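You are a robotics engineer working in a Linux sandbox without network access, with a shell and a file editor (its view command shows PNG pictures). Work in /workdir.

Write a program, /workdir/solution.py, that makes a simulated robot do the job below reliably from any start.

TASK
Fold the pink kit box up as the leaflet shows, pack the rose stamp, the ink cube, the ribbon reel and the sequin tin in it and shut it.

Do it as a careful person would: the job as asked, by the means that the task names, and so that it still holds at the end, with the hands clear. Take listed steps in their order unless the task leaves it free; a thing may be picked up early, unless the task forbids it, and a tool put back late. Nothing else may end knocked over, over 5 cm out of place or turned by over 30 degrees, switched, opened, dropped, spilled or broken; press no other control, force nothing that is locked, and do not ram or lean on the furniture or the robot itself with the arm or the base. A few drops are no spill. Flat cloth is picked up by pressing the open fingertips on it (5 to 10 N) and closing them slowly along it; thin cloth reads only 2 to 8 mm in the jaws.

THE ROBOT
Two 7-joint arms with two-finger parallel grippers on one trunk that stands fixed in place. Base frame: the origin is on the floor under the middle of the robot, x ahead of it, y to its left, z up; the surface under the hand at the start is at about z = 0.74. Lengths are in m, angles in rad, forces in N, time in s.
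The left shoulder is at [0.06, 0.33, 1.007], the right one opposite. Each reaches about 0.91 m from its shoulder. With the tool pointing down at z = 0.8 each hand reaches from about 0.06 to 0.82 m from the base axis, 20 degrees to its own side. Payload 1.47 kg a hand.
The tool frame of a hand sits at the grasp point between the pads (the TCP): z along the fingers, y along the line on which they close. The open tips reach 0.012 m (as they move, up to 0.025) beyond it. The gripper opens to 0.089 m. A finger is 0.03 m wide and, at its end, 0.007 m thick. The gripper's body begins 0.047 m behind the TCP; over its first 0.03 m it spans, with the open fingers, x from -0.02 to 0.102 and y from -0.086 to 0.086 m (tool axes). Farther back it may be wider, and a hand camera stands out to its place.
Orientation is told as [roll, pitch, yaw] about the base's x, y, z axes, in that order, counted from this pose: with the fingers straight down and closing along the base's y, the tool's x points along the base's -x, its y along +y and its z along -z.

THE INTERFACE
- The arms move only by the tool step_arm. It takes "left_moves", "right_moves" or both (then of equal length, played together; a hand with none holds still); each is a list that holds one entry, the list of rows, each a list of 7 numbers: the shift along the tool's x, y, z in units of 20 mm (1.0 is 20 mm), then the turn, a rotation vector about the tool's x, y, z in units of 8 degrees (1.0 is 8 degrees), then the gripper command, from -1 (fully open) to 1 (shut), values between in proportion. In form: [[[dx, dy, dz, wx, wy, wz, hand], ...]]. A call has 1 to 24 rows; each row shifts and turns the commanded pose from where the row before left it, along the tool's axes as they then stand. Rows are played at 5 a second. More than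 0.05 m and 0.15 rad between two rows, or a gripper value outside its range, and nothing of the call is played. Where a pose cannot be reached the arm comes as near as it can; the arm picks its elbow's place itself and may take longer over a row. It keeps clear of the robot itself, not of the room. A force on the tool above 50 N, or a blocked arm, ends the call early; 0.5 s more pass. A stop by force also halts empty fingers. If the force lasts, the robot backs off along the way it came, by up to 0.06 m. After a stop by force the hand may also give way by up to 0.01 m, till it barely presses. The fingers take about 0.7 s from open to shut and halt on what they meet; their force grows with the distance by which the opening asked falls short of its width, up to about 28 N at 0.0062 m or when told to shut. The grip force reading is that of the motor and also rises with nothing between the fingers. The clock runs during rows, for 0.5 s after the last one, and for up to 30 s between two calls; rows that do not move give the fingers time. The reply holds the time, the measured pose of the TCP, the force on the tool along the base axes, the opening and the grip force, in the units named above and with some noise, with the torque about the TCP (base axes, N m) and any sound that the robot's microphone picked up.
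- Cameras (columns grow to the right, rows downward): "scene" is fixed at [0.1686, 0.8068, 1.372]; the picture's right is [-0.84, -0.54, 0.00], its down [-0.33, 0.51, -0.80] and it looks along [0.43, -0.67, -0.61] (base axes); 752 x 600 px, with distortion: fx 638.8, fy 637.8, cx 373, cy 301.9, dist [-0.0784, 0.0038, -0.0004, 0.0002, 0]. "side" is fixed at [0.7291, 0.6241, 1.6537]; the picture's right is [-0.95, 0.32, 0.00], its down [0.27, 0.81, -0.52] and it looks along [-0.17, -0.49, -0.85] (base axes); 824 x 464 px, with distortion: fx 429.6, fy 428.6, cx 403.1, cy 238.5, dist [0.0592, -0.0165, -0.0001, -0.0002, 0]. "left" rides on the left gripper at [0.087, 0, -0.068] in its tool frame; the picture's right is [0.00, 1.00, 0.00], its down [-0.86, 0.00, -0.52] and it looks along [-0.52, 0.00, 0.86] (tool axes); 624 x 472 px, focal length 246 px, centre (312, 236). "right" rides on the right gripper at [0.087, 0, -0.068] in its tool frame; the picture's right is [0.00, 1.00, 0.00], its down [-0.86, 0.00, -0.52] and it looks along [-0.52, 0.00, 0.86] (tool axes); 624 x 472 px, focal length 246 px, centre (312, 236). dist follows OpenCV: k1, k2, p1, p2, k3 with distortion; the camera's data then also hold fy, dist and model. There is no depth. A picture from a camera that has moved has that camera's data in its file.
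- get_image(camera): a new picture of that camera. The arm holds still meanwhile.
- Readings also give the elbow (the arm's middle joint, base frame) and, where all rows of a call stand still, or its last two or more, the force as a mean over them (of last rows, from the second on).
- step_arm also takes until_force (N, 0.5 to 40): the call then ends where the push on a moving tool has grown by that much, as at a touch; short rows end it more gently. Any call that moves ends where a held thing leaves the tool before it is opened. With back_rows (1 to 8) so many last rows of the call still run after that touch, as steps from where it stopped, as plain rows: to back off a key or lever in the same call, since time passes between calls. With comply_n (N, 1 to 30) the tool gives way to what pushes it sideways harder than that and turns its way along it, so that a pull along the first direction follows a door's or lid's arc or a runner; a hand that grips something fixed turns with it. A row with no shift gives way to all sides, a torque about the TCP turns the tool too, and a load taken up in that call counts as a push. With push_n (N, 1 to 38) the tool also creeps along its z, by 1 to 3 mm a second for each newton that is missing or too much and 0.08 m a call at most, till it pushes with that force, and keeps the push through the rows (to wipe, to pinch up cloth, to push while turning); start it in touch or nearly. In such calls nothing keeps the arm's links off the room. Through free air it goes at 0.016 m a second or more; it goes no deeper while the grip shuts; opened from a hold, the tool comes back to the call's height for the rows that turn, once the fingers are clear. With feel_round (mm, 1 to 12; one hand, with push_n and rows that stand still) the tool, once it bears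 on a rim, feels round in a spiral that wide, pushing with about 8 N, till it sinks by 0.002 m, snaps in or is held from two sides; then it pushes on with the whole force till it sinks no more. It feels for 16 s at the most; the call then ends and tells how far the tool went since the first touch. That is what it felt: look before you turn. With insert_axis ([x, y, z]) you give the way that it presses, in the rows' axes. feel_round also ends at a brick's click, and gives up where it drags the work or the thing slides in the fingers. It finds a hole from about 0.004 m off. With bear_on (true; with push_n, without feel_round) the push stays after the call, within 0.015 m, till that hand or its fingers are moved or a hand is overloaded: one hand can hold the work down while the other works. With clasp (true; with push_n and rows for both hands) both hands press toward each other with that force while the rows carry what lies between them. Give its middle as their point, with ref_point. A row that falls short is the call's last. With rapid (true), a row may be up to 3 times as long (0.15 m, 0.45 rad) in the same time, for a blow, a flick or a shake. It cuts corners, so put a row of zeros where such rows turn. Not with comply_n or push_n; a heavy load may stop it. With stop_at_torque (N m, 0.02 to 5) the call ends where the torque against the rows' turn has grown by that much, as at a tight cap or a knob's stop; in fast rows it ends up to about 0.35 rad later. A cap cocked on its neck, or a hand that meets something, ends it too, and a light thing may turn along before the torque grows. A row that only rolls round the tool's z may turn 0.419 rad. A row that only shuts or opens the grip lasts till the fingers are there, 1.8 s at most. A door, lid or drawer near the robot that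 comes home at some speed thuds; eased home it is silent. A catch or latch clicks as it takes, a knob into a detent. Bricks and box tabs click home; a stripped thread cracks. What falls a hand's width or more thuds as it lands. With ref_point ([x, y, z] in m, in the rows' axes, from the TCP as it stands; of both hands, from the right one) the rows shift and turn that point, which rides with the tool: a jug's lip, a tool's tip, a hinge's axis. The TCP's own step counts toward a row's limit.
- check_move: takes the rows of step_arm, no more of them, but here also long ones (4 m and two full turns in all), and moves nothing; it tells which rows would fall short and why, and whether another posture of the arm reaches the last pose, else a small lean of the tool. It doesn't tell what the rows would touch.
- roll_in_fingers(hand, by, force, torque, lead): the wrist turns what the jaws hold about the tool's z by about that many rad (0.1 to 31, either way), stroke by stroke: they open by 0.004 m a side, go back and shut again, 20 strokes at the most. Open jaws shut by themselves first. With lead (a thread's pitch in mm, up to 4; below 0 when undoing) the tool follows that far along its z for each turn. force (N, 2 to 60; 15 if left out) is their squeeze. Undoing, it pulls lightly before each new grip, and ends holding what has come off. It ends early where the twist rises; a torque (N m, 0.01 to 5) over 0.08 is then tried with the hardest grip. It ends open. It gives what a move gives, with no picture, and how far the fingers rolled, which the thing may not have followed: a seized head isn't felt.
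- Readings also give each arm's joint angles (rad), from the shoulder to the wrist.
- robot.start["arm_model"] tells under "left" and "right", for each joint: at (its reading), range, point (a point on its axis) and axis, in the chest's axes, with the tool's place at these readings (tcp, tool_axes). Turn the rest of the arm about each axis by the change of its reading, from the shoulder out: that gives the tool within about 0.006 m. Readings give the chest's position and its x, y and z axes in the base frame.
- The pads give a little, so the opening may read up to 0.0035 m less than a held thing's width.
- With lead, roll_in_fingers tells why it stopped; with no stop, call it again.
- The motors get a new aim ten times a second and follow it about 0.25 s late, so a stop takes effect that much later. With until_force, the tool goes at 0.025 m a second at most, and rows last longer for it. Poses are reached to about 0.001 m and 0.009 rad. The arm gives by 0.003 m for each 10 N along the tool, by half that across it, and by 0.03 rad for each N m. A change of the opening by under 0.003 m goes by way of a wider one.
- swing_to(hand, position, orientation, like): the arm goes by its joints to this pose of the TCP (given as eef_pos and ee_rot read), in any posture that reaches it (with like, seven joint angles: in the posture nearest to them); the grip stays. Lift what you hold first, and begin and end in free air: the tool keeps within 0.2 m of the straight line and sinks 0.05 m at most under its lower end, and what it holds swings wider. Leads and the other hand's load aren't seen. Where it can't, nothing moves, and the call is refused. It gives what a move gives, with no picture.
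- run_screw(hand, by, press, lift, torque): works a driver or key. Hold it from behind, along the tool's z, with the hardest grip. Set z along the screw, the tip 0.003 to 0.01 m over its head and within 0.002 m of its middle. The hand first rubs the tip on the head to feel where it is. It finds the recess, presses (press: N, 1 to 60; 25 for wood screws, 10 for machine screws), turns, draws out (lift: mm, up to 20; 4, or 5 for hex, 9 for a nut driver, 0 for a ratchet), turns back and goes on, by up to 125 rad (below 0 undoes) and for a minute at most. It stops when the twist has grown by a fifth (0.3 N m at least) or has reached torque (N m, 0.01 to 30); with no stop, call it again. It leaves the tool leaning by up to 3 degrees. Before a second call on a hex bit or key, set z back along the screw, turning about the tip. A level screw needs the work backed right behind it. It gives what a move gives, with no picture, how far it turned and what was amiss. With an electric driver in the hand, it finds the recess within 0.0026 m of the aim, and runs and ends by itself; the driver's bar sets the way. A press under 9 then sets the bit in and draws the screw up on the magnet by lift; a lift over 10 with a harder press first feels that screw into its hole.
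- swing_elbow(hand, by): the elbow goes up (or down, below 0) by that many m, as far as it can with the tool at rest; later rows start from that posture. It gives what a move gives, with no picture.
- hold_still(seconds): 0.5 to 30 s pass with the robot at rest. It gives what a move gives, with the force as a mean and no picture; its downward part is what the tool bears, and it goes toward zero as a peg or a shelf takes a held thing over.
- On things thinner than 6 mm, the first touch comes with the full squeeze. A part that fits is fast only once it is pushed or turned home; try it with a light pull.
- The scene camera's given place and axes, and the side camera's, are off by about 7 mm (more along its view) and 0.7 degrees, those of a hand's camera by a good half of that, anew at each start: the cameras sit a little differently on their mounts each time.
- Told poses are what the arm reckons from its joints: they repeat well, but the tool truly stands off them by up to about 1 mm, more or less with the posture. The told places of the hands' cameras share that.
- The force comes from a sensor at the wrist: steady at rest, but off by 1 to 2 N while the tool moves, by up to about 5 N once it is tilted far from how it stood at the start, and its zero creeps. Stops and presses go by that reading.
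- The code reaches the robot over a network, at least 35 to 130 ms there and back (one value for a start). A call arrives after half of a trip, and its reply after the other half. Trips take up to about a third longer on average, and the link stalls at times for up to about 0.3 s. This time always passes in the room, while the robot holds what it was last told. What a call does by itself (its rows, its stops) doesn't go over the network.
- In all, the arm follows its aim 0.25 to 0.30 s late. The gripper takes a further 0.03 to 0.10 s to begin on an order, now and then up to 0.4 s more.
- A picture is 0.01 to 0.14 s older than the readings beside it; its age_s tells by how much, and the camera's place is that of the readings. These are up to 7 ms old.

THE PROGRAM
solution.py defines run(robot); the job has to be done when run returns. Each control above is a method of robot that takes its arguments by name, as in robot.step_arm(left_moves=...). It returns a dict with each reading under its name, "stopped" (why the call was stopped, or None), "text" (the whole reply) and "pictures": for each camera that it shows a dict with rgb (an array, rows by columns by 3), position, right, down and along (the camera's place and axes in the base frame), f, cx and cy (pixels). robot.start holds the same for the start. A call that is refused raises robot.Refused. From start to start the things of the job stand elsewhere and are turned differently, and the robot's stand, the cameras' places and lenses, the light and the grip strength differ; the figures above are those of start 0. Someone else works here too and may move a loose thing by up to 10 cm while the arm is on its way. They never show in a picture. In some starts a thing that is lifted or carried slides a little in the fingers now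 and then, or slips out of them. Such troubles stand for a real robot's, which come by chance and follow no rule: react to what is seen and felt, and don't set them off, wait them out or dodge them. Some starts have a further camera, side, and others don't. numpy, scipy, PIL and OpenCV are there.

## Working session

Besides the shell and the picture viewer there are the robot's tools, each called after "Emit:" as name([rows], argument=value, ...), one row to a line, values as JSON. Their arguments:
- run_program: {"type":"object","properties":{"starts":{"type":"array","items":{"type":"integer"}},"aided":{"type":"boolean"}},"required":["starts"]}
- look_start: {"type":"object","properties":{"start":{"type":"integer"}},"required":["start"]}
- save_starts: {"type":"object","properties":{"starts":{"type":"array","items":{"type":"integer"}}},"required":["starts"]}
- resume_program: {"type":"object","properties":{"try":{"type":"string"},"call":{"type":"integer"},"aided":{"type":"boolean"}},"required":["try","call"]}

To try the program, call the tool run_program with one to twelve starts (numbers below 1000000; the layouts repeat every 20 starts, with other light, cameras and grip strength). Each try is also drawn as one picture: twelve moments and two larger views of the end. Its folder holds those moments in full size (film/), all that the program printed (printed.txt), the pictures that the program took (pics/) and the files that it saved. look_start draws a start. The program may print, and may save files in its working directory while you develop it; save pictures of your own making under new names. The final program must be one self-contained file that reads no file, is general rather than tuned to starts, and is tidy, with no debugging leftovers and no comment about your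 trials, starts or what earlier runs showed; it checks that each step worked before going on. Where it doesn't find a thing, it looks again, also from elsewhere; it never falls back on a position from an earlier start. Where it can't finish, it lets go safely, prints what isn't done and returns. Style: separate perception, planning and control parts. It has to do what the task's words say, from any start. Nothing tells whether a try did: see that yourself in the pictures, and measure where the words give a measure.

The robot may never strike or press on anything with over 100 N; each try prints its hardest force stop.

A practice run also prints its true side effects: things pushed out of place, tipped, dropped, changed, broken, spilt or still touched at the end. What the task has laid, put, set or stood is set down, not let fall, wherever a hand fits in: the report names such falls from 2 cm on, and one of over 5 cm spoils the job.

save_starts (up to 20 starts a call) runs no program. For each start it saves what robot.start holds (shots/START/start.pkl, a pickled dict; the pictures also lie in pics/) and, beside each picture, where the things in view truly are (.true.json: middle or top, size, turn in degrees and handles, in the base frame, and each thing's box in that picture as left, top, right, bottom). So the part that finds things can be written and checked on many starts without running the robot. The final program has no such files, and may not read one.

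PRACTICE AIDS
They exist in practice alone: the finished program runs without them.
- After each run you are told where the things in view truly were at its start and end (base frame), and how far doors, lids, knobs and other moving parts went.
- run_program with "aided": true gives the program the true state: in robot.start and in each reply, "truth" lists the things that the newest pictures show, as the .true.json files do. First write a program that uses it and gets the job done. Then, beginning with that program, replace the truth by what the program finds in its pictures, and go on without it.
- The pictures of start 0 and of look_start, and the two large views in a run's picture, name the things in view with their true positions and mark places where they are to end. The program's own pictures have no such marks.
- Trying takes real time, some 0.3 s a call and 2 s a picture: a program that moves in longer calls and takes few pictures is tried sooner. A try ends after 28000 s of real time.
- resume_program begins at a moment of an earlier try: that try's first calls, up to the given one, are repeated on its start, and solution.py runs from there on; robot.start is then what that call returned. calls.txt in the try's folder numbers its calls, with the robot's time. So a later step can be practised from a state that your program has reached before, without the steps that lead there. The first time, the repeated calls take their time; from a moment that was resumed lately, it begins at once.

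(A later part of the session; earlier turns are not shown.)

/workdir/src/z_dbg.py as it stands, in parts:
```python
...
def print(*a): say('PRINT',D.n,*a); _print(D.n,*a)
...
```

```bash
cd /workdir && cat src/c1_view.py src/c2_scene.py
```

```text
# =============================================================================
# Perception: pictures
# =============================================================================

CARD_COLOUR = np.exp([0.30, 0.0, 0.06])
PINK = np.float32([0.63, -1.0, 0.37])  # reads zero on grey and on wood
GREEN = np.float32([-1.0, 0.7, 0.7])  # reads near zero on pink and on wood
IS_CARD = 0.11  # pink over brightness


def white_balance(picture):
    """Gains that give the card, the largest pink thing in sight, its own colour."""
    pixels = cv2.blur(picture["rgb"].astype(np.float32) + 1, (5, 5)).reshape(-1, 3)
    red, green, blue = pixels.T
    card = pixels[(red * blue > 1.3 * green ** 2) & (red > 1.1 * blue) & (red > 60) & (red < 250)]
    if len(card) < 300:
        return np.ones(3)
    return CARD_COLOUR / np.median(card / card[:, 1:2], axis=0)


class View:
    """A picture with its camera's place. mount corrects that: a shift and a turn in the camera's axes."""

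    BLOCK = 4  # pixels

    def __init__(self, camera, picture, gains, mount, hands):
        self.mount = mount
        self.told_eye = 1000 * np.asarray(picture["position"], float)
        self.told_axes = np.column_stack([picture[name] for name in ("right", "down", "along")])
        self.focal = vec(picture["f"], picture.get("fy", picture["f"]))
        self.centre = vec(picture["cx"], picture["cy"]) - 0.5
        self.radial = np.asarray(picture.get("dist", (0, 0)))[:2]
        self.rgb = cv2.GaussianBlur((picture["rgb"] * gains).astype(np.float32) + 1, (0, 0), 0.7)
        self.clear = self._blocks_clear_of(hands, camera)

    def _blocks_clear_of(self, hands, camera):
        blocks = grid((1.5, 1.5), self.rgb.shape[1::-1], self.BLOCK, 1.0)
        rays = (blocks - [*self.centre, 0]) / [*self.focal, 1] @ self.told_axes.T
        clear = np.ones(rays.shape[:2], bool)
        for hand, pose in hands.items():
            for low, high in hand_boxes(pose.gap)[:-1 if hand == camera else None]:
                enter, leave = crossing((self.eye - pose.tcp) @ pose.axes, rays @ pose.axes, low - 4, high + 4)
                clear &= enter.clip(0) > leave
        return np.pad(clear[1:-1, 1:-1], 1)

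    @property
    def eye(self):
        return self.told_eye + self.told_axes @ self.mount[:3]

    def project(self, points):
        local = (points - self.eye) @ (self.told_axes @ turn(self.mount[3:], 1.0))
        flat = np.where(local[..., 2:] > 1, local[..., :2], 9.0) / np.maximum(local[..., 2:], 1)
        square = np.minimum((flat ** 2).sum(axis=-1, keepdims=True), 1.5)
        return flat * (1 + self.radial[0] * square + self.radial[1] * square ** 2) * self.focal + self.centre

    def colours(self, pixels):
        return cv2.remap(self.rgb, pixels.astype(np.float32), None, cv2.INTER_LINEAR, borderMode=cv2.BORDER_REPLICATE)

    def shows(self, pixels):
        """Which pixels lie in the picture with neither hand in the way."""
        blocks = (pixels // self.BLOCK).clip(0, vec(*self.clear.shape) - 1).astype(int)
        return self.clear[blocks[..., 0], blocks[..., 1]]

    def from_above(self, points):
        """The colours at a grid of points, and which of them are really seen."""
        pixels = self.project(points)
        return self.colours(pixels), self.shows(pixels)


def pinkness(colours):
    return colours @ PINK / (colours.mean(axis=-1) + 5)


def tint(colours):
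    """Red over green, blue over green and brightness, as logarithms."""
    red, green, blue = np.moveaxis(np.log(colours + 8), -1, 0)
    return np.stack([red - green, blue - green, green], axis=-1)


def is_wood(colours):
    return (np.abs(tint(colours)[..., 1] + 0.28) < 0.16) & (np.abs(pinkness(colours)) < 0.06)


# =============================================================================
# Perception: the box
# =============================================================================

WORKSPACE = vec(100, -760), vec(1060, 760)


def search_box(views, shape, table):
    """The frame, to some mm, in which most of the shape falls on pink."""
    cell, reach = 6.0, 64
    points = shape.surface(12)
    levels = np.round(points[:, 2] / 20) * 20
    votes = {}
    for level in np.unique(levels):
        seen = [view.from_above(grid(*WORKSPACE, cell, table + max(level, CARD))) for view in views]
        vote = sum(np.where(pinkness(colours) > IS_CARD, 1.0, -1.0) * shown for colours, shown in seen)
        votes[level] = np.pad(vote / np.maximum(sum(shown for _, shown in seen), 1), reach).astype(np.float32)
    best = []
    for yaw in np.arange(-180.0, 180.0, 2.5):
        cells = np.round(points @ turn(Z, yaw).T / cell).astype(int)[:, :2] + reach
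        score = 0
        for level, vote in votes.items():
            stencil = np.zeros((2 * reach + 1,) * 2, np.float32)
            np.add.at(stencil, tuple(cells[levels == level].T), 1)
            score = score + cv2.matchTemplate(vote, stencil, cv2.TM_CCORR)
        best.append((score.max(), yaw, np.unravel_index(score.argmax(), score.shape)))
    _, yaw, at = max(best)
    return Frame([*(WORKSPACE[0] + cell * np.array(at)), table], wrap(yaw, 180), 1 if -90 <= yaw < 90 else -1)


def visible_edges(view, frame, shape, names, spacing):
    """The panels' edge points in sight: where, their pixels, the picture's way off the card, and if card lies there too."""
    eye = frame.to_local(view.eye)
    points, along, off = shape.edges(names, eye, spacing)
    pixels, ahead, beside = (view.project(frame.to_base(p)) for p in (points, points + along, points + off))
    normals = unit((ahead - pixels)[:, ::-1] * (1, -1) + 1e-9)
    scale = ((beside - pixels) * normals).sum(axis=1, keepdims=True)
    normals, scale = normals * np.sign(scale), np.abs(scale).clip(0.01)
    seen = (scale[:, 0] > 0.15) & view.shows(pixels) & (shape.first_hit(eye, points - off) > 0.99)
    on_card = np.isfinite(np.minimum(*(shape.first_hit(eye, points + off * step / scale) for step in (1.5, 4))))
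    return points[seen], pixels[seen], normals[seen], on_card[seen]


def pink_profiles(view, pixels, normals, steps):
    colours = view.colours(pixels[:, None] + steps[:, None] * normals[:, None])
    return colours @ PINK, pinkness(colours)


def match_outline(view, frame, shape, firm, reach):
    """Pair outline points that lie on the table or on firm panels with the nearby pixels where the pink ends."""
    parts = []
    for names, highest in (([name for name in PANELS if name not in firm], 2 * CARD), (["floor", *firm], np.inf)):
        points, pixels, normals, on_card = visible_edges(view, frame, shape, names, 6)
        parts.append(np.hstack([points, pixels, normals])[~on_card & (points[:, 2] < highest)])
    points, pixels, normals = np.hsplit(np.vstack(parts), [3, 5])
    if not len(points):
        return points, pixels, normals, 0
    steps = np.arange(-reach - 3, reach + 3.1, 0.5)
    pink, share = pink_profiles(view, pixels, normals, steps)
    inside, outside, fall = pink[:, :-12], pink[:, 12:], pink[:, 4:-8] - pink[:, 8:-4]
    ends = (share[:, :-12] > IS_CARD) & (outside < 0.5 * inside)
    peak = (fall * ends).argmax(axis=1)[:, None]
    weights = (fall - 0.5 * np.take_along_axis(fall, peak, 1)).clip(1e-6) * (np.abs(np.arange(fall.shape[1]) - peak) < 6)
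    found = pixels + normals * (weights @ steps[6:-6] / weights.sum(axis=1))[:, None]
    good = ends.any(axis=1)
    return points[good], found[good], normals[good], len(points)


MOUNT_DOUBT = vec(4, 4, 5, 0.4, 0.4, 0.4)


def fit_box(views, frame, shape, firm=(), mounts=()):
    """Refine the frame, and the given camera mounts, on the outline; also returns the share of it that fits."""
    told = np.ravel(mounts)

    def moved(change):
        for mount, values in zip(mounts, change[3:].reshape(-1, 6)):
            mount[:] = values
        return Frame(frame.origin + change[:3] * (X + Y), frame.yaw + change[2], frame.lid_side)

    def misses(change):
        trial = moved(change)
        return np.concatenate([((view.project(trial.to_base(points)) - found) * normals).sum(axis=1)
                               for view, (points, found, normals, _) in zip(views, matches)])

    def costs(change):
        miss = misses(change)
        doubt = np.r_[10, 10, 3, np.tile(MOUNT_DOUBT / 3, len(mounts))]
        return np.r_[miss / (1 + (miss / tolerance) ** 2) ** 0.4, change / doubt]

    change = np.r_[0, 0, 0, told]
    for reach, tolerance in ((16, 5), (8, 2), (5, 1), (4, 0.7)):
        matches = [match_outline(view, moved(change), shape, firm, reach) for view in views]
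        change = optimize.least_squares(costs, change).x
    miss = misses(change)
    ways = unit(np.transpose([misses(change + step) - miss for step in np.eye(len(change))[:2]]) + 1e-9)[np.abs(miss) < 3.0]
    fixed_both_ways = np.linalg.eigvalsh(ways.T @ ways)[0] > 3
    return moved(change), fixed_both_ways * len(ways) / max(sum(match[3] for match in matches), 40)


def edge_support(views, frame, shape, names):
    """How clearly the pink falls off along the panels' cut edges in the pictures, from 0 to 1."""
    total, count = 0.0, 8
    for view in views:
        points, pixels, normals, _ = visible_edges(view, frame, shape, names, 5)
        if len(points):
            pink, share = pink_profiles(view, pixels, normals, vec(-2.5, -1.0, 1.0))
            fall = (pink[:, 1] - pink[:, 2]) / pink.max(axis=1).clip(1)
            total += (fall.clip(0, 1) * (share[:, 0] > IS_CARD)).sum()
            count += len(points)
    return total / count


# =============================================================================
# Perception: the table and the things on it
# =============================================================================

Spot = namedtuple("Spot", "place yaw")  # of a thing: the middle of its underside and the heading of its length


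def body_of(name, spot):
    """Points over a thing's top and round its sides."""
    kind = KINDS[name]
    angles = np.arange(0, 360, 15)[:, None]
    rays = X * cos(angles) + Y * sin(angles)
    rim = rays / np.abs(rays).max(axis=1, keepdims=True) if kind.symmetry else rays
    points = np.vstack([rim / 2 + Z, rim / 2 + Z / 2, rim[::2] / 4 + Z]) * kind.size
    return points @ turn(Z, spot.yaw).T + spot.place


def roundness(tints, offsets, band, cell):
    """For each point of a grid, how well the edges within a band round it run in circles, up to 1."""
    down, right = np.gradient(cv2.GaussianBlur(tints, (0, 0), 1 / cell), cell, axis=(0, 1))
    edges = ((down + 1j * right) ** 2).sum(axis=-1)
    edges /= np.abs(edges) + 0.006 ** 2
    circles = band * np.exp(2j * np.angle(offsets)) / band.sum()
    return sum(cv2.filter2D(part(edges).astype(np.float32), -1, part(circles).astype(np.float32)) for part in (np.real, np.imag))


def unlikeness(view, kind, points, cell):
    """For each point of a grid, how unlike a thing's top its surroundings are."""
    weights = vec(1, 1, 0.5)
    colours, shown = view.from_above(points)
    tints = tint(colours) * weights
    layers = np.dstack([tints, (tints ** 2).sum(axis=-1) - 3 * shown]).astype(np.float32)
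    reach = int(kind.rings[-1][0] / cell) + 2
    offsets = cell * grid((-reach, -reach), (reach + 1, reach + 1), 1, 0) @ (1, 1j, 0)
    discs = [np.clip((ring[0] - np.abs(offsets)) / cell + 0.5, 0, 1) for ring in kind.rings]
    bands = np.diff(discs, axis=0, prepend=0)
    means = np.array([cv2.filter2D(layers, -1, band / band.sum(), borderType=cv2.BORDER_CONSTANT) for band in bands])
    spread = (means[..., 3] + 3 - (means[..., :3] ** 2).sum(axis=-1)).mean(axis=0)
    mismatch = np.inf
    for glare in np.arange(0, kind.gloss + 0.01, 0.25):
        errors = means[..., :3] - (1 - glare) * weights * np.array(kind.rings)[:, None, None, 1:]
        errors -= errors.mean(axis=0) * Z
        mismatch = np.minimum(mismatch, (errors ** 2).sum(axis=-1).mean(axis=0) + (0.04 * glare) ** 2)
    if not kind.symmetry:
        mismatch += (0.3 * (1 - roundness(tints, offsets, bands[-1], cell))) ** 2
    return np.sqrt(mismatch + 0.1 * spread)


def best_match(view, kind, points, cell):
    scores = unlikeness(view, kind, points, cell)
    return points.reshape(-1, 3)[scores.argmin()], scores.min()


def turn_of(view, kind, top):
    """The heading of a thing's length, from where the green on its top lies."""
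    inner, outer, offset = kind.green
    around = grid((-outer, -outer), (outer + 0.1, outer + 0.1), 0.5, 0.0)
    green = (view.from_above(top + around)[0] @ GREEN).clip(0)
    around = around @ (1, 1j, 0)
    ring = (np.abs(around) > inner) & (np.abs(around) < outer)
    phase = np.angle(np.sum(green * ring * np.exp(1j * kind.symmetry * np.angle(around))), deg=True)
    return phase / kind.symmetry - offset


def find_thing(views, kind, low, high, level, leniency=1.3):
    """The spot within these bounds where the thing stands on this level, or None."""
    points = grid(low, high, 2.0, level + kind.size[2])
    top, mismatch, view = min(((*best_match(view, kind, points, 2.0), view) for view in views), key=lambda m: m[1])
    if mismatch > leniency * kind.limit:
        return None
    top, _ = best_match(view, kind, grid(top - 34, top + 34, 0.5, top[2]), 0.5)
    return Spot(top - kind.size[2] * Z, turn_of(view, kind, top) if kind.symmetry else 0.0)


def find_table_edge(views, height):
    """A frame on the table's near edge, with y along it."""
    points, found = grid((120, -500), (680, 500), 2.0, height), []
    for view in views:
        colours, shown = view.from_above(points)
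        wood = is_wood(colours) & shown
        floor = ~wood & shown & (pinkness(colours) < IS_CARD)
        before = ndimage.minimum_filter1d(floor, 11, axis=0, origin=5)
        after = ndimage.minimum_filter1d(wood, 7, axis=0, origin=-3)
        found.append(points[1:][before[:-1] & after[1:]])
    found = np.vstack(found)
    if len(found) < 40:
        raise Trouble("the table's edge is not in sight")
    line = stats.siegelslopes(found[:, 0] - 1, found[:, 1])
    return Frame([line.intercept, 0, height], -np.degrees(np.arctan(line.slope)), 1)


class Table:
    """The table's edge, its bare places, and the tall and the low objects that are no part of the job."""

    CELL = 4.0

    def __init__(self, views, height, card, things):
        self.frame = find_table_edge(views, height)
        points = grid(*WORKSPACE, self.CELL, height)
        seen = [view.from_above(points) for view in views]
        bare = np.any([is_wood(colours) & shown for colours, shown in seen], axis=0)
        to_things = distance_in_plan(points, things)
        bare |= (distance_in_plan(points, card) < 10) | (to_things < 45)
        on_top = self.frame.to_local(points)[..., 0] > 12
        foreign = ndimage.binary_opening(np.any([shown for _, shown in seen], axis=0) & on_top & ~bare)
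        labels = ndimage.label(foreign)[0]
        large = np.bincount(labels.ravel())[labels] * self.CELL ** 2 > 100 ** 2
        rim = foreign & ~ndimage.binary_erosion(foreign)
        self.tall = np.vstack([points[rim & large][::2] + z * Z for z in range(10, 280, 30)])
        self.low = np.vstack([points[rim & ~large & (to_things > 90)][::2] + z * Z for z in (10, 35, 60)])
        room = self.CELL * ndimage.distance_transform_edt(ndimage.binary_closing(bare) & on_top)
        self.roomy = points[::2, ::2][room[::2, ::2] > 70]


GAUGES = {"front wall": (range(0, 71, 2), ["inner wall"]),
          "back wall": (range(0, 71), ["lid", "near wing", "far wing"]),
          "lid": (range(20, 94), ["near wing", "far wing", "flap"])}


class Scene:
    """What is known of the box, the things and the table."""

    def __init__(self):
        self.frame, self.table = None, None
        self.shape, self.firm = Shape({}), ()
        self.things = {}

    @property
    def height(self):
        return self.frame.origin[2]

    def angle(self, panel):
        return self.shape.angles.get(panel, 0.0)

    def expect(self, angles):
        self.shape = self.shape.bent(angles)

    def follow_box(self, views, start=None):
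        """Update the box's frame if its outline fits nearby; tells whether it did."""
        frame, share = fit_box(views, start or self.frame, self.shape, self.firm)
        fits = share > 0.7 and frame.lid_side == self.frame.lid_side
        if fits:
            self.frame = frame
        return fits

    def track_box(self, views):
        """The same, looking all over if the box is not where it was."""
        return self.follow_box(views) or self.follow_box(views, search_box(views, self.shape, self.height))

    def measure(self, views, panel):
        """Update a panel's angle to the one at which its edges, and those of panels that ride on it, show best."""
        angles, riders = GAUGES.get(panel, (range(-16, 121, 2), []))
        support = [edge_support(views, self.frame, self.shape.bent({panel: angle}), [panel, *riders]) for angle in angles]
        self.expect({panel: float(angles[np.argmax(ndimage.gaussian_filter1d(support, 1))])})
        return self.angle(panel)

    def spot(self, views, name, within=None):
        """Update a thing's spot, looking within so many mm of the last one or all over; tells whether it was seen."""
        kind = KINDS[name]
        if within:
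            found = find_thing(views, kind, self.things[name].place - within, self.things[name].place + within, self.height)
        else:
            found = find_thing(views, kind, *WORKSPACE, self.height, leniency=1.0)
        if found and np.abs(self.frame.to_local(found.place)).max() < 80:
            found = find_thing(views, kind, found.place - 40, found.place + 40, self.height + CARD) or found
        if found:
            self.things[name] = found
        return found is not None

    def fits_inside(self, name, spot, margin=0.0):
        corners = self.frame.to_local(body_of(name, spot))[:, :2]
        return np.abs(corners - INSIDE_MIDDLE).max() < INSIDE_HALF - margin

    def obstacles(self, but=None):
        """Points on everything low that stands up from the table."""
        card = self.shape.surface(8)
        things = [body_of(name, spot) for name, spot in self.things.items() if name != but]
        return np.vstack([self.frame.to_base(card[card[:, 2] > 3 * CARD]), *things, self.table.low])
```

```bash
cd /workdir && cat src/z_dbg.py mk.py P.py lg; ls runs | tail -15
```

```text
# ---------------- development layer ----------------
import pickle, sys, time, traceback
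SH={'inner wall':'IW','wall top':'WT','front wall':'FW','back wall':'BW','lid':'LID','lid flap':'FL','left lid wing':'LW','right lid wing':'RW','left side':'LS','right side':'RS','left front ear':'LFE','right front ear':'RFE','left back ear':'LBE','right back ear':'RBE'}
FINE=()
class D: n=0; T={}; prev={}; log=[]; job=None; t=0; f=None; marks={}; out=[]
def say(*a): D.f.write(' '.join(map(str,a))+'\n'); D.f.flush()
def f1(v): return ','.join(f'{x:.1f}' for x in v)
def tr():
    o={SH[n[13:]]:t['now'] for n,t in D.T.items() if 'now' in t and n[13:] in SH}
    return ' '.join(f'{k}={o[k]:.{int(k in FINE)}f}' for k in SH.values() if k in o and abs(o[k]-D.prev.get(k,0))>(0.25 if k in FINE else 1.4) and not D.prev.update({k:o[k]}))
def true_angle(panel,ls):
    n=panel.replace('near','left' if ls>0 else 'right').replace('far','right' if ls>0 else 'left').replace('wing','lid wing').replace('flap','lid flap')
    return D.T.get('pink kit box '+n,{}).get('now')
def spy(robot):
    class R:
        start=robot.start; Refused=robot.Refused
        def __getattr__(s,k):
            def f(**kw):
                r=getattr(robot,k)(**kw); D.n+=1; D.t=r.get('t',D.t)
                D.T.update({t['name']:t for t in r.get('truth',[])})
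                for p in r.get('pictures',{}).values(): p['call']=D.n
                if k=='step_arm' and D.job.scene.frame:
                    fr=D.job.scene.frame; st=[x.name for x in traceback.extract_stack() if x.name not in('f','play','go','together','move','stroke','<lambda>','run','accomplish','<module>','w','_run_code','_run_module_as_main')][-2:]
                    A=Arms(s); A.reading=r
                    b=D.T.get('pink kit box'); b=f"b{b['centre'][0]*1000:.0f},{b['centre'][1]*1000:.0f},{b['yaw']:.0f}"+(f" tilt{b['tilt']}" if b['tilt'] else '') if b else ''
                    if b==D.prev.get('b'): b=''
                    else: D.prev['b']=b
                    say(f' {D.n}','/'.join(st),*[f"{h[0]} {f1(fr.to_local(tip_of(A.pose(h))))} g{A.pose(h).gap:.1f}/{r[h+'_grip_force']:.0f} F{f1(A.force(h)@fr.axes)}" for h in SIDES if h+'_moves' in kw],b,tr())
                if k!='get_image': D.el.write(f"{D.n} {k} "+' '.join(f"{h[0]} {f1(1000*np.array(r[h+'_eef_pos']))} yaw {np.degrees(r[h+'_ee_rot'][2]):.0f} el {f1(1000*np.array(r[h+'_elbow']))} q {f1(r[h+'_joint angles'])}" for h in SIDES)+'\n'); D.el.flush()
                for l in r['text'].split('\n'):
                    if not l.startswith(('t:','left_','right_','chest','taken','stops so','hardest')) and 'joints allow' not in l and 'as was asked' not in l and l.strip(): say(f'  [{D.n}]',l[:170])
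                return r
            return f
    return R()
_vi=View.__init__
def vi(s,camera,picture,gains,mount,hands):
    _vi(s,camera,picture,gains,mount,hands); s.rec=(camera,picture.get('call'),gains,mount,{h:tuple(p) for h,p in hands.items()})
View.__init__=vi
def fst(f): return f and (f.origin.copy(),f.yaw,f.lid_side)
def rec(kind,s,views,*a):
    D.log.append(dict(kind=kind,n=D.n,views=[v.rec for v in views],frame=fst(s.frame),angles=dict(s.shape.angles),firm=s.firm,things={k:tuple(v) for k,v in s.things.items()},args=a,T=dict(D.T)))
_fit=fit_box
def fit_box(*a,**k):
    f,q=_fit(*a,**k); b=D.T.get('pink kit box')
    say(f'FIT {D.n} {f1(f.origin[:2])},{f.yaw:.1f} q{q:.2f}',f"err {f1(f.origin[:2]-1000*np.array(b['centre'][:2]))},{wrap(f.yaw-b['yaw'],180):.1f}" if b else '',tr()); return f,q
_tb,_me,_sp=Scene.follow_box,Scene.measure,Scene.spot
def tb(s,views,start=None): rec('track',s,views); return _tb(s,views,start)
def me(s,views,panel):
    rec('measure',s,views,panel); a=_me(s,views,panel); t=true_angle(panel,s.frame.lid_side)
    say(f'MEASURE {D.n} {panel} {a} true {t}')
    if TRUST and t is not None and abs(a-t)>6: say('WRONG'); s.expect({panel:t}); return t
    return a
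def sp(s,views,name,within=None):
    rec('spot',s,views,name,within); ok=_sp(s,views,name,within); t=D.T.get(name)
    say(f'SPOT {D.n} {name}',(f1(s.things[name].place[:2])+(f" err {f1(s.things[name].place[:2]-1000*np.array(t['centre'][:2]))} {KINDS[name].symmetry and wrap(s.things[name].yaw-t['yaw'],360/KINDS[name].symmetry):.0f}" if t else '')) if ok else 'no')
    if TRUST and t and (not ok and len(views)==1 or ok and np.linalg.norm(s.things[name].place[:2]-1000*np.array(t['centre'][:2]))>15):
        say('WRONG'); s.things[name]=Spot(vec(*1000*np.array(t['centre'][:2]),s.height),t['yaw']); return True
    return ok
Scene.follow_box,Scene.measure,Scene.spot=tb,me,sp
def state(j):
    s=j.scene; t=s.table
    return dict(n=D.n,t=D.t,frame=fst(s.frame),goal=fst(j.goal),angles=dict(s.shape.angles),firm=s.firm,things={k:tuple(v) for k,v in s.things.items()},table=t and {**t.__dict__,'frame':fst(t.frame)},
        holding=j.holding and tuple(j.holding),aim={h:tuple(p) for h,p in j.arms.aim.items()},unloaded={h:tuple(p) for h,p in j.arms.unloaded.items()},clicks=j.arms.clicks,gains=j.eyes.gains,mounts=j.eyes.mounts)
def restore(j,d):
    s=j.scene; D.n=d['n']; s.frame=Frame(*d['frame']); j.goal=Frame(*d['goal']); s.shape=Shape(d['angles']); s.firm=d['firm']; s.things={k:Spot(*v) for k,v in d['things'].items()}
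    s.table=Table.__new__(Table); s.table.__dict__.update(d['table']); s.table.frame=Frame(*d['table']['frame']); j.holding=d['holding'] and Hold(*d['holding'])
    j.arms.aim={h:Pose(*p) for h,p in d['aim'].items()}; j.arms.unloaded={h:Pose(*p) for h,p in d['unloaded'].items()}; j.arms.clicks=d['clicks']; j.eyes.gains=d['gains']; j.eyes.mounts=d['mounts']
_print=print
def print(*a): say('PRINT',D.n,*a); _print(D.n,*a)
def run(robot):
    D.f=open('log.txt','w'); D.el=open('elbow.txt','w'); r=spy(robot); r.start.setdefault('pictures',{}); job=D.job=Job(r); first=0
    if RESUME:
        import base64,zlib
        first,d=min(pickle.loads(zlib.decompress(base64.b64decode(RESUME))),key=lambda e:abs(e[1]['t']-robot.start['t']) if 't' in e[1] else min(np.linalg.norm(e[1]['aim'][h][0]-job.arms.pose(h).tcp) for h in SIDES)); restore(job,d)
    try:
        for i,(what,step) in list(enumerate(job.steps()))[first:LAST]:
            say(f'STEP {i} {what} call {D.n} t {D.t:.0f}'); D.marks[i]=state(job)
            if not accomplish(job,what,step,(Trouble,robot.Refused)): print('GAVE UP',what); break
        else: print('DONE',f't {D.t:.0f}')
    except Exception: print(traceback.format_exc()[-600:])
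    finally: pickle.dump((D.log,D.marks),open('log.pkl','wb'))
"""mk.py final | mk.py [trust] [last=N] [from=RUN:STEP]"""
import sys,glob,pickle,zlib,base64,subprocess
A=dict((a.split('=')+[1])[:2] for a in sys.argv[1:])
s=''.join(open(f).read() for f in sorted(glob.glob('/workdir/src/[a-e]*.py')))
if 'final' not in A:
    R=None
    if 'from' in A:
        L=[]
        for e in A['from'].split(','):
            run,i=e.split(':')
            for f in sorted(glob.glob(f'/workdir/runs/{run}*/log.pkl')):
                d=pickle.load(open(f,'rb'))[1].get(int(i))
                if d: L.append((int(i),d)); print(f.split('/')[-2],'resume at call',d['n'])
        R=base64.b64encode(zlib.compress(pickle.dumps(L)))
    s+=open('/workdir/src/z_dbg.py').read()+f"TRUST={'trust' in A}; LAST={A.get('last')}; RESUME={R!r}\n"
    if 'tries' in A: s=s.replace('TRIES = 8',f"TRIES = {A['tries']}")
    if 'add' in A: s+=open(A['add']).read()
open('/workdir/solution.py','w').write(s); exec(compile(s,'solution.py','exec'),{}); print(len(s.split('\n')),'lines'); subprocess.run('date')
# dev: load the perception parts
import glob,pickle,json,time,sys
src=''.join(open(f'/workdir/src/{n}').read() for n in sorted(__import__('os').listdir('/workdir/src')) if n[0] in 'abc' or n.startswith(('d_','e_')))
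exec(compile(src,'src','exec'))
from vz import load,tile
from summ import truth
np.set_printoptions(precision=2,suppress=True,linewidth=200)
def start_views(s,cams=('left','right')):
    st=pickle.load(open(f'/workdir/shots/{s}/start.pkl','rb'))
    class R: start=st
    A=Arms(R); hands={h:A.pose(h) for h in SIDES}
    return [View(c,st['pictures'][c],white_balance(st['pictures'][c]),np.zeros(6),hands) for c in cams if c in st['pictures']]
def survey_views(run):
    log,z=pickle.load(open(f'/workdir/runs/{run}/views.pkl','rb'))
    gains={}; mounts={}; V=[]
    for c,p,h in log:
        gains.setdefault(c,white_balance(p)); mounts.setdefault(c,np.zeros(6))
        V.append(View(c,p,gains[c],mounts[c],{k:Pose(*v) for k,v in h.items()}))
    f=search_box(V[:2],Shape({}),z)
    f,q=fit_box(V[2:10],f,Shape({})); f,q=fit_box(V[2:10],f,Shape({}),mounts=[mounts[h] for h in SIDES])
    return V,f,q
def u8(c): return np.ascontiguousarray(np.clip(c,0,255).astype(np.uint8)[:,:,::-1])
class Run:
    def __init__(s,pre):
        s.dir=sorted(glob.glob(f'/workdir/runs/{pre}*'))[0]; s.log,s.marks=pickle.load(open(s.dir+'/log.pkl','rb'))
        calls=[int(l.split()[0]) for l in open(s.dir+'/calls.txt') if 'get_image' in l]
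        pics=sorted(glob.glob(s.dir+'/pics/*.png'),key=lambda p:int(p.split('/')[-1].split('_')[0]))
        s.pic=dict(zip(calls[::-1],pics[::-1]))
    def views(s,r): return [View(c,load(s.pic[n]),g,m,{k:Pose(*v) for k,v in h.items()}) for c,n,g,m,h in r['views']]
    def scene(s,r):
        S=Scene(); S.frame=Frame(*r['frame']); S.shape=Shape(r['angles']); S.firm=r['firm']; S.things={k:Spot(*v) for k,v in r['things'].items()}
        t=[m['table'] for m in s.marks.values() if m['table']]
        if t: S.table=Table.__new__(Table); S.table.__dict__.update(t[0]); S.table.frame=Frame(*t[0]['frame'])
        return S
    def at(s,n,kind=None,arg=None): return [r for r in s.log if r['n']==n and kind in(None,r['kind']) and (arg is None or r['args'][0]==arg)][0]
#!/bin/bash
# lg RUNprefix from to : moves without travel
f=$(ls -d /workdir/runs/$1*|head -1)/log.txt
sed -n "/^STEP $2 /,/^STEP ${3:-99} /p" $f | grep -v -E '/travel |look_around|/lift |take_station' | sed -E 's/^FIT ([0-9]+) [^ ]+ /F\1 /; s/ [a-z_]+\/([a-z_]+) / \1 /' | cut -c1-140
048_start50
049_start57
050_start50
051_start57
052_start57
053_start57
054_start57
055_start57
056_start57
057_start63
057_start68
057_start69
057_start70
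057_start73
057_start77
```

```bash
cd /workdir && for r in runs/057_*; do echo == $r; grep -n -E "WRONG|PRINT" $r/log.txt | cut -c1-160; grep MEASURE $r/log.txt | sed -E 's/MEASURE [0-9]+ //; s/ true /\//' | tr '\n' ';'; echo; grep -c "lock_front/touch" $r/log.txt; done
```

```text
== runs/057_start63
191:WRONG
375:PRINT 388 DONE t 827
far side 86.0/86.0;near side 90.0/89.6;far back ear 84.0/83.8;near back ear 86.0/84.0;near front ear 84.0/82.4;far front ear 86.0/84.0;front wall 44.0/43.4;far wing 114.0/92.8;near wing 90.0/89.5;flap 56.0/54.8;back wall 37.0/36.7;lid 91.0/91.5;
1
== runs/057_start68
21:PRINT 35 Could not bring the blank to the table's edge: there is no free place for the sequin tin
49:PRINT 60 Could not bring the blank to the table's edge: there is no free place for the sequin tin
77:PRINT 85 Could not bring the blank to the table's edge: there is no free place for the sequin tin
79:PRINT 86 GAVE UP bring the blank to the table's edge

0
== runs/057_start69
305:PRINT 318 Could not pack the rose stamp: the box is not in sight
414:PRINT 424 DONE t 921
far side 86.0/86.2;near side 86.0/86.0;far back ear 86.0/83.3;near back ear 86.0/83.8;near front ear 86.0/84.8;far front ear 84.0/83.8;front wall 44.0/43.6;far wing 92.0/91.8;near wing 90.0/90.6;flap 58.0/55.0;back wall 37.0/37.0;lid 91.0/92.0;
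2
== runs/057_start70
388:PRINT 401 DONE t 876
far side 86.0/85.9;near side 88.0/87.1;far back ear 86.0/84.1;near back ear 86.0/84.4;near front ear 84.0/83.6;far front ear 86.0/84.1;front wall 44.0/43.2;far wing 92.0/91.7;near wing 90.0/88.8;flap 58.0/55.9;back wall 37.0/37.0;lid 91.0/91.9;
1
== runs/057_start73
44:PRINT 55 Could not bring the blank to the table's edge: stopped in row 24 (left hand): the force on the tool passed its limit at 50 N (the readings are from 
460:PRINT 463 DONE t 969
far side 88.0/86.9;near side 86.0/87.4;far back ear 88.0/83.1;near back ear 86.0/83.9;near front ear 84.0/83.5;far front ear 86.0/84.0;front wall 44.0/42.6;far wing 94.0/93.1;near wing 90.0/89.8;flap 58.0/55.6;back wall 37.0/36.9;lid 88.0/91.2;
2
== runs/057_start77
211:WRONG
320:PRINT 331 Could not pack the ink cube: the box is not in sight
384:PRINT 387 Could not shut the lid: stopped in row 13 (right hand): the arm was blocked (forearm on something outside); the commanded pose is now the measured
405:PRINT 402 Could not shut the lid: stopped in row 13 (right hand): the arm was blocked; the commanded pose is now the measured one
421:PRINT 416 Could not shut the lid: stopped in row 14 (right hand): the arm was blocked (forearm on something outside); the commanded pose is now the measured
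423:PRINT 417 GAVE UP shut the lid
far side 88.0/87.2;near side 86.0/87.5;far back ear 82.0/85.2;near back ear 80.0/84.3;near front ear 86.0/84.9;far front ear 86.0/83.9;front wall 44.0/43.4;far wing 112.0/93.2;near wing 92.0/91.8;flap 58.0/54.8;back wall 37.0/36.7;
1
```

```bash
cd /workdir && cat > v/elb.py <<'E'
import sys,glob,re,numpy as np
for d in sorted(glob.glob(f'/workdir/runs/{sys.argv[1]}*')):
    steps=[(int(l.split()[1]),int(l.split()[-3])) for l in open(d+'/log.txt') if l.startswith('STEP')]
    o={}
    for l in open(d+'/elbow.txt'):
        w=l.split(); n=int(w[0]); el=[np.array(w[i+1].split(','),float) for i in range(len(w)) if w[i]=='el']
        s=max(i for i,c in steps if c<n); a=o.setdefault(s,[0,0]); a[0]=max(a[0],el[0][1]); a[1]=min(a[1],el[1][1])
    print(d.split('/')[-1],' '.join(f'{s}:{a[0]:.0f}/{a[1]:.0f}' for s,a in o.items()))
E
./py v/elb.py 057; grep -E "FIT .* q0\.[0-7]" runs/057*/log.txt | cut -c1-150
```

```text
057_start63 0:334/-483 1:326/-319 2:318/-300 3:270/-317 4:265/-316 5:273/-302 6:267/-322 7:253/-306 8:253/-338 9:253/-372 10:308/-273 11:324/-222 12:324/-221 13:331/-340 14:321/-311 15:351/-344 16:331/-344 17:331/-347 18:331/-347 19:353/-351
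057_start68 0:437/-500 1:567/-430
057_start69 0:335/-333 1:367/-326 2:319/-297 3:289/-303 4:285/-309 5:298/-302 6:283/-309 7:271/-296 8:271/-359 9:271/-402 10:321/-260 11:334/-194 12:333/-194 13:343/-340 14:326/-340 15:378/-330 16:331/-347 17:355/-336 18:343/-336 19:404/-339
057_start70 0:335/-535 1:338/-331 2:319/-296 3:269/-318 4:267/-317 5:273/-298 6:266/-324 7:252/-305 8:252/-337 9:252/-372 10:308/-273 11:325/-221 12:324/-220 13:327/-340 14:320/-340 15:352/-374 16:329/-373 17:329/-393 18:340/-395 19:340/-317
057_start73 0:365/-465 1:356/-399 2:309/-310 3:282/-326 4:279/-322 5:284/-308 6:276/-329 7:260/-316 8:260/-331 9:260/-356 10:318/-291 11:332/-237 12:328/-237 13:342/-350 14:292/-334 15:345/-358 16:337/-358 17:337/-365 18:408/-366 19:625/-371
057_start77 0:363/-484 1:339/-345 2:295/-319 3:311/-296 4:310/-294 5:294/-306 6:312/-290 7:301/-277 8:324/-277 9:351/-277 10:266/-328 11:202/-335 12:199/-337 13:356/-351 14:356/-389 15:552/-398 16:390/-340 17:390/-398 18:296/-397 19:565/-554
runs/057_start63/log.txt:FIT 23 523.6,-95.2,2.0 q0.56 err 3.6,2.8,-0.0 
runs/057_start63/log.txt:FIT 158 493.6,-80.1,0.0 q0.00 err -0.4,-0.1,0.0 
runs/057_start63/log.txt:FIT 161 494.1,-79.7,0.2 q0.00 err 0.1,0.3,0.2 
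runs/057_start63/log.txt:FIT 251 496.7,-81.0,-1.2 q0.00 err 0.7,-0.0,-0.2 
runs/057_start69/log.txt:FIT 24 504.3,27.1,-6.4 q0.63 err -4.7,0.1,0.6 
runs/057_start69/log.txt:FIT 175 495.6,-8.5,0.1 q0.00 err -0.4,0.5,0.1 
runs/057_start69/log.txt:FIT 178 495.7,-8.4,0.1 q0.00 err -0.3,0.6,0.1 
runs/057_start69/log.txt:FIT 276 497.1,-8.4,-0.4 q0.30 err -0.9,1.6,-0.4 
runs/057_start69/log.txt:FIT 315 497.2,-1.7,-0.4 q0.00 err -0.8,6.3,-0.4 
runs/057_start69/log.txt:FIT 315 497.2,-1.9,-0.4 q0.00 err -0.8,6.1,-0.4 
runs/057_start70/log.txt:FIT 23 599.8,-89.6,13.4 q0.70 err -1.2,-1.6,0.4 
runs/057_start70/log.txt:FIT 173 495.4,-82.0,0.8 q0.00 err 0.4,-2.0,-0.2 
runs/057_start70/log.txt:FIT 176 495.5,-82.3,0.8 q0.00 err 0.5,-2.3,-0.2 
runs/057_start70/log.txt:FIT 265 500.5,-82.2,0.9 q0.33 err 4.5,-0.2,0.9 
runs/057_start73/log.txt:FIT 23 570.8,-94.0,29.0 q0.61 err 0.8,1.0,0.0 
runs/057_start73/log.txt:FIT 69 524.5,-92.1,21.7 q0.10 err 87.5,-9.1,20.7 
runs/057_start73/log.txt:FIT 158 440.4,-84.0,1.2 q0.78 err -0.6,-1.0,0.2 
runs/057_start73/log.txt:FIT 228 442.2,-79.0,1.1 q0.00 err 1.2,2.0,0.1 
runs/057_start73/log.txt:FIT 231 442.3,-79.6,1.0 q0.00 err 1.3,1.4,-0.0 
runs/057_start73/log.txt:FIT 317 430.5,-82.4,-0.4 q0.63 err -10.5,-0.4,-0.4 
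runs/057_start73/log.txt:FIT 328 431.8,-75.4,-0.1 q0.00 err -10.2,7.6,-0.1 
runs/057_start73/log.txt:FIT 341 441.8,-84.4,1.9 q0.45 err -1.2,-1.4,1.9 
runs/057_start77/log.txt:FIT 23 567.0,-14.5,6.0 q0.62 err 0.0,0.5,0.0 
runs/057_start77/log.txt:FIT 119 444.0,11.9,-1.2 q0.78 err 0.0,0.9,-0.2 
runs/057_start77/log.txt:FIT 176 444.8,12.1,-0.3 q0.00 err 0.8,3.1,0.7 
runs/057_start77/log.txt:FIT 179 444.8,12.1,-0.3 q0.00 err 0.8,3.1,0.7 
runs/057_start77/log.txt:FIT 270 433.6,1.8,0.0 q0.00 err -11.4,-10.2,0.0 
runs/057_start77/log.txt:FIT 284 446.9,12.0,-2.8 q0.51 err 0.9,2.0,-2.8 
runs/057_start77/log.txt:FIT 328 445.3,13.8,-0.5 q0.00 err -0.7,3.8,-0.5 
runs/057_start77/log.txt:FIT 328 445.3,13.8,-0.5 q0.00 err -0.7,3.8,-0.5 
```

```bash
cd /workdir && head -12 runs/057_start70/elbow.txt | cut -c1-230; echo; awk '$1>=372 && $1<=404' runs/057_start77/elbow.txt | cut -c1-230; ./lg 057_start77 19 | head -30
```

```text
4 swing_to l 493.3,215.1,942.2 yaw -90 el 98.9,319.8,1301.9 q 0.3,-0.0,-0.1,2.2,-0.0,1.0,1.8 r 417.2,-273.5,1045.7 yaw 0 el 90.0,-534.9,1221.0 q 1.5,-0.9,-0.9,2.2,-0.7,1.6,-2.4
5 swing_to l 493.4,215.0,942.4 yaw -90 el 99.1,321.1,1301.9 q 0.3,-0.0,-0.1,2.2,-0.0,1.0,1.8 r 493.7,-215.1,942.4 yaw 90 el 99.1,-321.0,1302.0 q 0.4,-0.0,-0.1,2.2,-0.0,1.0,1.8
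6 step_arm l 493.2,214.9,852.2 yaw -90 el 137.1,308.0,1294.1 q 0.3,0.1,-0.1,2.3,0.0,0.8,1.8 r 492.8,-215.0,852.1 yaw 90 el 135.9,-305.9,1294.0 q 0.4,0.1,-0.1,2.3,0.0,0.8,1.8
9 step_arm l 493.0,214.8,922.7 yaw 150 el 104.0,318.1,1300.9 q 0.3,-0.0,-0.0,2.2,-0.0,1.0,-0.3 r 492.6,-215.0,922.3 yaw -150 el 104.0,-318.8,1300.9 q 0.3,-0.0,-0.1,2.2,-0.0,1.0,-0.3
12 step_arm l 492.9,214.5,922.7 yaw 30 el 105.0,318.1,1301.0 q 0.3,-0.0,-0.0,2.2,-0.0,1.0,-2.4 r 492.6,-215.1,922.5 yaw -30 el 104.0,-318.8,1300.9 q 0.3,-0.0,-0.1,2.2,0.0,1.0,-2.4
15 step_arm l 493.0,319.7,982.4 yaw 30 el 74.0,335.1,1303.9 q 0.2,-0.1,-0.1,2.1,-0.0,1.1,-2.6 r 492.8,-319.8,982.6 yaw -30 el 75.0,-336.9,1304.2 q 0.2,-0.1,-0.2,2.1,-0.0,1.1,-2.6
18 step_arm l 493.2,320.0,982.1 yaw 150 el 75.0,331.0,1304.0 q 0.1,-0.1,-0.0,2.1,-0.0,1.1,-0.5 r 493.0,-319.4,982.5 yaw -150 el 74.0,-331.9,1304.0 q 0.1,-0.1,-0.1,2.1,-0.0,1.1,-0.5
21 step_arm l 493.1,320.1,982.1 yaw -90 el 75.0,327.0,1303.9 q -0.1,-0.1,0.1,2.1,0.0,1.1,1.6 r 493.4,-320.1,982.4 yaw 90 el 75.0,-328.0,1304.1 q -0.0,-0.1,0.0,2.1,0.0,1.1,1.6
24 step_arm l 493.2,319.8,982.2 yaw -90 el 75.0,327.0,1303.9 q -0.1,-0.1,0.1,2.1,0.0,1.1,1.6 r 580.2,-135.3,784.4 yaw 103 el 245.9,-276.9,1233.1 q 0.2,0.5,0.1,1.9,-0.1,0.7,1.8
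25 step_arm l 493.1,319.8,982.2 yaw -90 el 75.0,327.0,1303.9 q -0.1,-0.1,0.1,2.1,0.0,1.1,1.6 r 580.5,-135.0,768.3 yaw 103 el 253.0,-275.0,1226.9 q 0.2,0.6,0.1,1.9,-0.1,0.7,1.8
26 step_arm l 493.2,319.8,982.2 yaw -90 el 75.0,327.0,1303.9 q -0.1,-0.1,0.1,2.1,0.0,1.1,1.6 r 579.3,-135.0,865.0 yaw 103 el 214.1,-285.0,1258.1 q 0.2,0.4,0.1,1.8,-0.1,0.9,1.7
27 step_arm l 493.1,319.8,982.2 yaw -90 el 74.1,327.0,1304.0 q -0.1,-0.1,0.1,2.1,0.0,1.1,1.6 r 498.8,-230.0,922.9 yaw 90 el 106.8,-319.0,1301.1 q 0.2,-0.0,0.0,2.2,-0.0,1.0,1.8

372 step_arm l 483.2,-23.0,805.0 yaw -180 el 157.0,164.0,1233.9 q 1.2,0.5,-0.5,1.9,0.4,0.8,0.5 r 445.8,-321.0,980.5 yaw 90 el 32.9,-398.2,1296.0 q 0.7,-0.4,-0.6,2.3,-0.2,1.2,1.8
375 step_arm l 483.2,-22.7,786.4 yaw -180 el 161.0,157.8,1227.0 q 1.2,0.6,-0.5,1.9,0.4,0.8,0.4 r 445.8,-320.8,980.5 yaw 90 el 33.1,-397.0,1296.0 q 0.7,-0.4,-0.6,2.3,-0.2,1.2,1.8
376 step_arm l 483.3,-22.8,778.7 yaw -180 el 164.0,155.1,1224.1 q 1.2,0.6,-0.5,1.9,0.4,0.8,0.4 r 445.8,-320.8,980.5 yaw 90 el 33.1,-398.0,1296.0 q 0.7,-0.4,-0.6,2.3,-0.2,1.2,1.8
377 step_arm l 483.4,-22.7,770.9 yaw -180 el 166.1,152.2,1221.1 q 1.2,0.6,-0.5,1.9,0.4,0.7,0.4 r 445.8,-320.9,980.5 yaw 90 el 33.1,-398.0,1296.0 q 0.7,-0.4,-0.6,2.3,-0.2,1.2,1.8
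378 step_arm l 483.4,-22.7,770.9 yaw -180 el 166.1,152.2,1221.1 q 1.2,0.6,-0.5,1.9,0.4,0.7,0.4 r 445.8,-320.9,980.5 yaw 90 el 32.9,-396.9,1296.0 q 0.7,-0.4,-0.6,2.3,-0.2,1.2,1.8
379 step_arm l 483.4,-22.4,846.9 yaw -180 el 148.9,181.0,1249.0 q 1.2,0.5,-0.6,1.9,0.3,0.9,0.5 r 445.9,-320.8,980.5 yaw 90 el 32.9,-396.9,1296.0 q 0.7,-0.4,-0.6,2.3,-0.2,1.2,1.8
381 step_arm l 375.8,33.9,881.4 yaw 180 el 98.0,296.0,1299.9 q 1.3,-0.0,-0.6,2.3,-0.0,0.8,0.8 r 445.8,-320.8,980.5 yaw 90 el 32.9,-396.9,1296.0 q 0.7,-0.4,-0.6,2.3,-0.2,1.2,1.8
382 step_arm l 375.8,33.9,881.3 yaw 180 el 98.0,296.0,1299.9 q 1.3,-0.0,-0.6,2.3,-0.0,0.8,0.8 r 445.8,-320.8,980.5 yaw 90 el 32.9,-396.9,1296.0 q 0.7,-0.4,-0.6,2.3,-0.2,1.2,1.8
385 step_arm l 375.8,33.9,881.3 yaw 180 el 98.0,296.0,1299.9 q 1.3,-0.0,-0.6,2.3,-0.0,0.8,0.8 r 445.8,-320.8,980.5 yaw 90 el 32.9,-396.9,1296.0 q 0.7,-0.4,-0.6,2.3,-0.2,1.2,1.8
386 step_arm l 447.0,178.9,820.7 yaw -90 el 134.1,282.9,1291.0 q 1.1,0.2,-0.9,2.5,1.1,0.9,0.8 r 445.9,-320.8,980.5 yaw 90 el 32.9,-396.9,1296.0 q 0.7,-0.4,-0.6,2.3,-0.2,1.2,1.8
387 step_arm l 446.9,179.1,820.7 yaw -90 el 134.1,282.9,1291.0 q 1.1,0.2,-0.9,2.5,1.1,0.9,0.8 r 443.0,-349.2,971.8 yaw 152 el -11.0,-528.0,1218.1 q 1.0,-0.8,-1.2,2.4,-0.2,1.0,0.6
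388 step_arm l 446.9,177.9,870.0 yaw -90 el 103.1,341.1,1300.9 q 1.1,-0.1,-1.0,2.5,0.8,0.8,1.1 r 442.9,-349.1,971.5 yaw 152 el -11.0,-528.0,1218.1 q 1.0,-0.8,-1.2,2.4,-0.2,1.0,0.6
389 step_arm l 446.9,178.0,870.2 yaw -90 el 103.1,341.1,1300.9 q 1.1,-0.1,-1.0,2.5,0.8,0.8,1.1 r 442.4,-349.4,970.9 yaw 152 el -11.0,-528.0,1218.1 q 1.0,-0.8,-1.2,2.4,-0.2,1.0,0.6
390 step_arm l 446.5,320.0,981.1 yaw -90 el 34.1,400.1,1295.1 q 0.8,-0.4,-0.7,2.3,-0.2,1.2,1.8 r 442.2,-349.2,971.2 yaw 152 el -11.0,-528.0,1218.1 q 1.0,-0.8,-1.2,2.4,-0.2,1.0,0.6
391 step_arm l 446.5,319.6,981.2 yaw -90 el 34.1,400.1,1295.1 q 0.8,-0.4,-0.7,2.3,-0.2,1.2,1.8 r 447.9,-321.0,981.4 yaw 90 el 34.0,-391.9,1297.0 q 0.7,-0.3,-0.6,2.3,-0.2,1.2,1.8
392 step_arm l 446.3,319.8,981.0 yaw 150 el 50.1,472.9,1268.2 q 1.2,-0.6,-1.0,2.3,-0.5,1.3,-0.1 r 447.3,-321.0,981.4 yaw -150 el 46.9,-459.0,1274.8 q 1.1,-0.5,-0.9,2.3,-0.5,1.2,-0.1
393 step_arm l 446.8,320.0,981.4 yaw 30 el 102.1,564.9,1185.1 q 1.6,-1.0,-1.1,2.2,-0.9,1.6,-1.9 r 447.5,-321.2,981.8 yaw -30 el 91.0,-554.0,1201.0 q 1.5,-0.9,-1.1,2.2,-0.8,1.5,-1.9
396 step_arm l 447.1,319.9,981.7 yaw 150 el 51.1,471.9,1268.1 q 1.2,-0.6,-1.0,2.3,-0.5,1.3,-0.1 r 447.4,-321.1,981.4 yaw -150 el 45.8,-456.1,1277.0 q 1.1,-0.5,-0.9,2.3,-0.4,1.2,-0.1
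399 step_arm l 446.5,319.7,981.4 yaw -90 el 34.0,400.0,1294.9 q 0.8,-0.4,-0.7,2.3,-0.2,1.2,1.8 r 447.8,-321.4,981.5 yaw 90 el 33.9,-393.0,1297.1 q 0.7,-0.4,-0.6,2.3,-0.2,1.2,1.8
402 step_arm l 446.5,319.0,981.7 yaw -90 el 34.0,400.0,1294.9 q 0.8,-0.4,-0.7,2.3,-0.2,1.2,1.8 r 442.8,-352.1,970.9 yaw 155 el -7.8,-517.1,1228.1 q 1.0,-0.8,-1.2,2.4,-0.2,1.0,0.5
403 step_arm l 446.5,318.9,981.7 yaw -90 el 34.0,400.0,1294.9 q 0.8,-0.4,-0.7,2.3,-0.2,1.2,1.8 r 442.8,-352.6,970.6 yaw 155 el -7.9,-518.0,1228.1 q 1.0,-0.8,-1.2,2.4,-0.2,1.0,0.5
404 step_arm l 446.5,318.9,981.7 yaw -90 el 34.0,400.0,1294.9 q 0.8,-0.4,-0.7,2.3,-0.2,1.2,1.8 r 442.8,-352.6,970.6 yaw 155 el -7.9,-518.0,1228.1 q 1.0,-0.8,-1.2,2.4,-0.2,1.0,0.5
STEP 19 shut the lid call 384 t 814
  [387] the right forearm leant on something, up to 23 N
  [387] stopped in row 13 (right hand): the arm was blocked (forearm on something outside); the commanded pose is now the measured one
PRINT 387 Could not shut the lid: stopped in row 13 (right hand): the arm was blocked (forearm on something outside); the commanded pose is 
  [388] the right forearm leant on something, up to 21 N
 389 grip r 2.0,349.3,211.2 g35.1/0 F0.4,-0.5,-0.5  
  [389] the right forearm leant on something, up to 21 N
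  [390] the right forearm leant on something, up to 27 N
  [391] the right forearm leant on something, up to 18 N
F401 q1.00 err -0.7,-1.2,-0.2 
SPOT 401 rose stamp 476.0,40.4 err -1.0,0.4 1
SPOT 401 ink cube 405.0,-27.5 err -1.0,-1.5 -1
SPOT 401 ribbon reel 408.3,35.7 err -1.7,-0.3 0
SPOT 401 sequin tin 483.5,-26.2 err -0.5,-2.2 0
  [402] the right forearm leant on something, up to 59 N
  [402] stopped in row 13 (right hand): the arm was blocked; the commanded pose is now the measured one
PRINT 402 Could not shut the lid: stopped in row 13 (right hand): the arm was blocked; the commanded pose is now the measured one
 403 grip r 1.6,348.4,211.2 g35.1/0 F0.6,-0.3,-0.5  
F415 q1.00 err -0.8,-1.3,-0.2 
SPOT 415 rose stamp 476.0,39.9 err -1.0,-0.1 1
SPOT 415 ink cube 405.0,-27.0 err -1.0,-1.0 0
SPOT 415 ribbon reel 408.3,36.2 err -1.7,0.2 0
SPOT 415 sequin tin 483.5,-26.7 err -0.5,-2.7 0
  [416] the right forearm leant on something, up to 29 N
  [416] stopped in row 14 (right hand): the arm was blocked (forearm on something outside); the commanded pose is now the measured one
PRINT 416 Could not shut the lid: stopped in row 14 (right hand): the arm was blocked (forearm on something outside); the commanded pose is 
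 417 grip r 2.2,351.1,210.2 g34.3/0 F0.9,-0.4,-0.4  
PRINT 417 GAVE UP shut the lid
```

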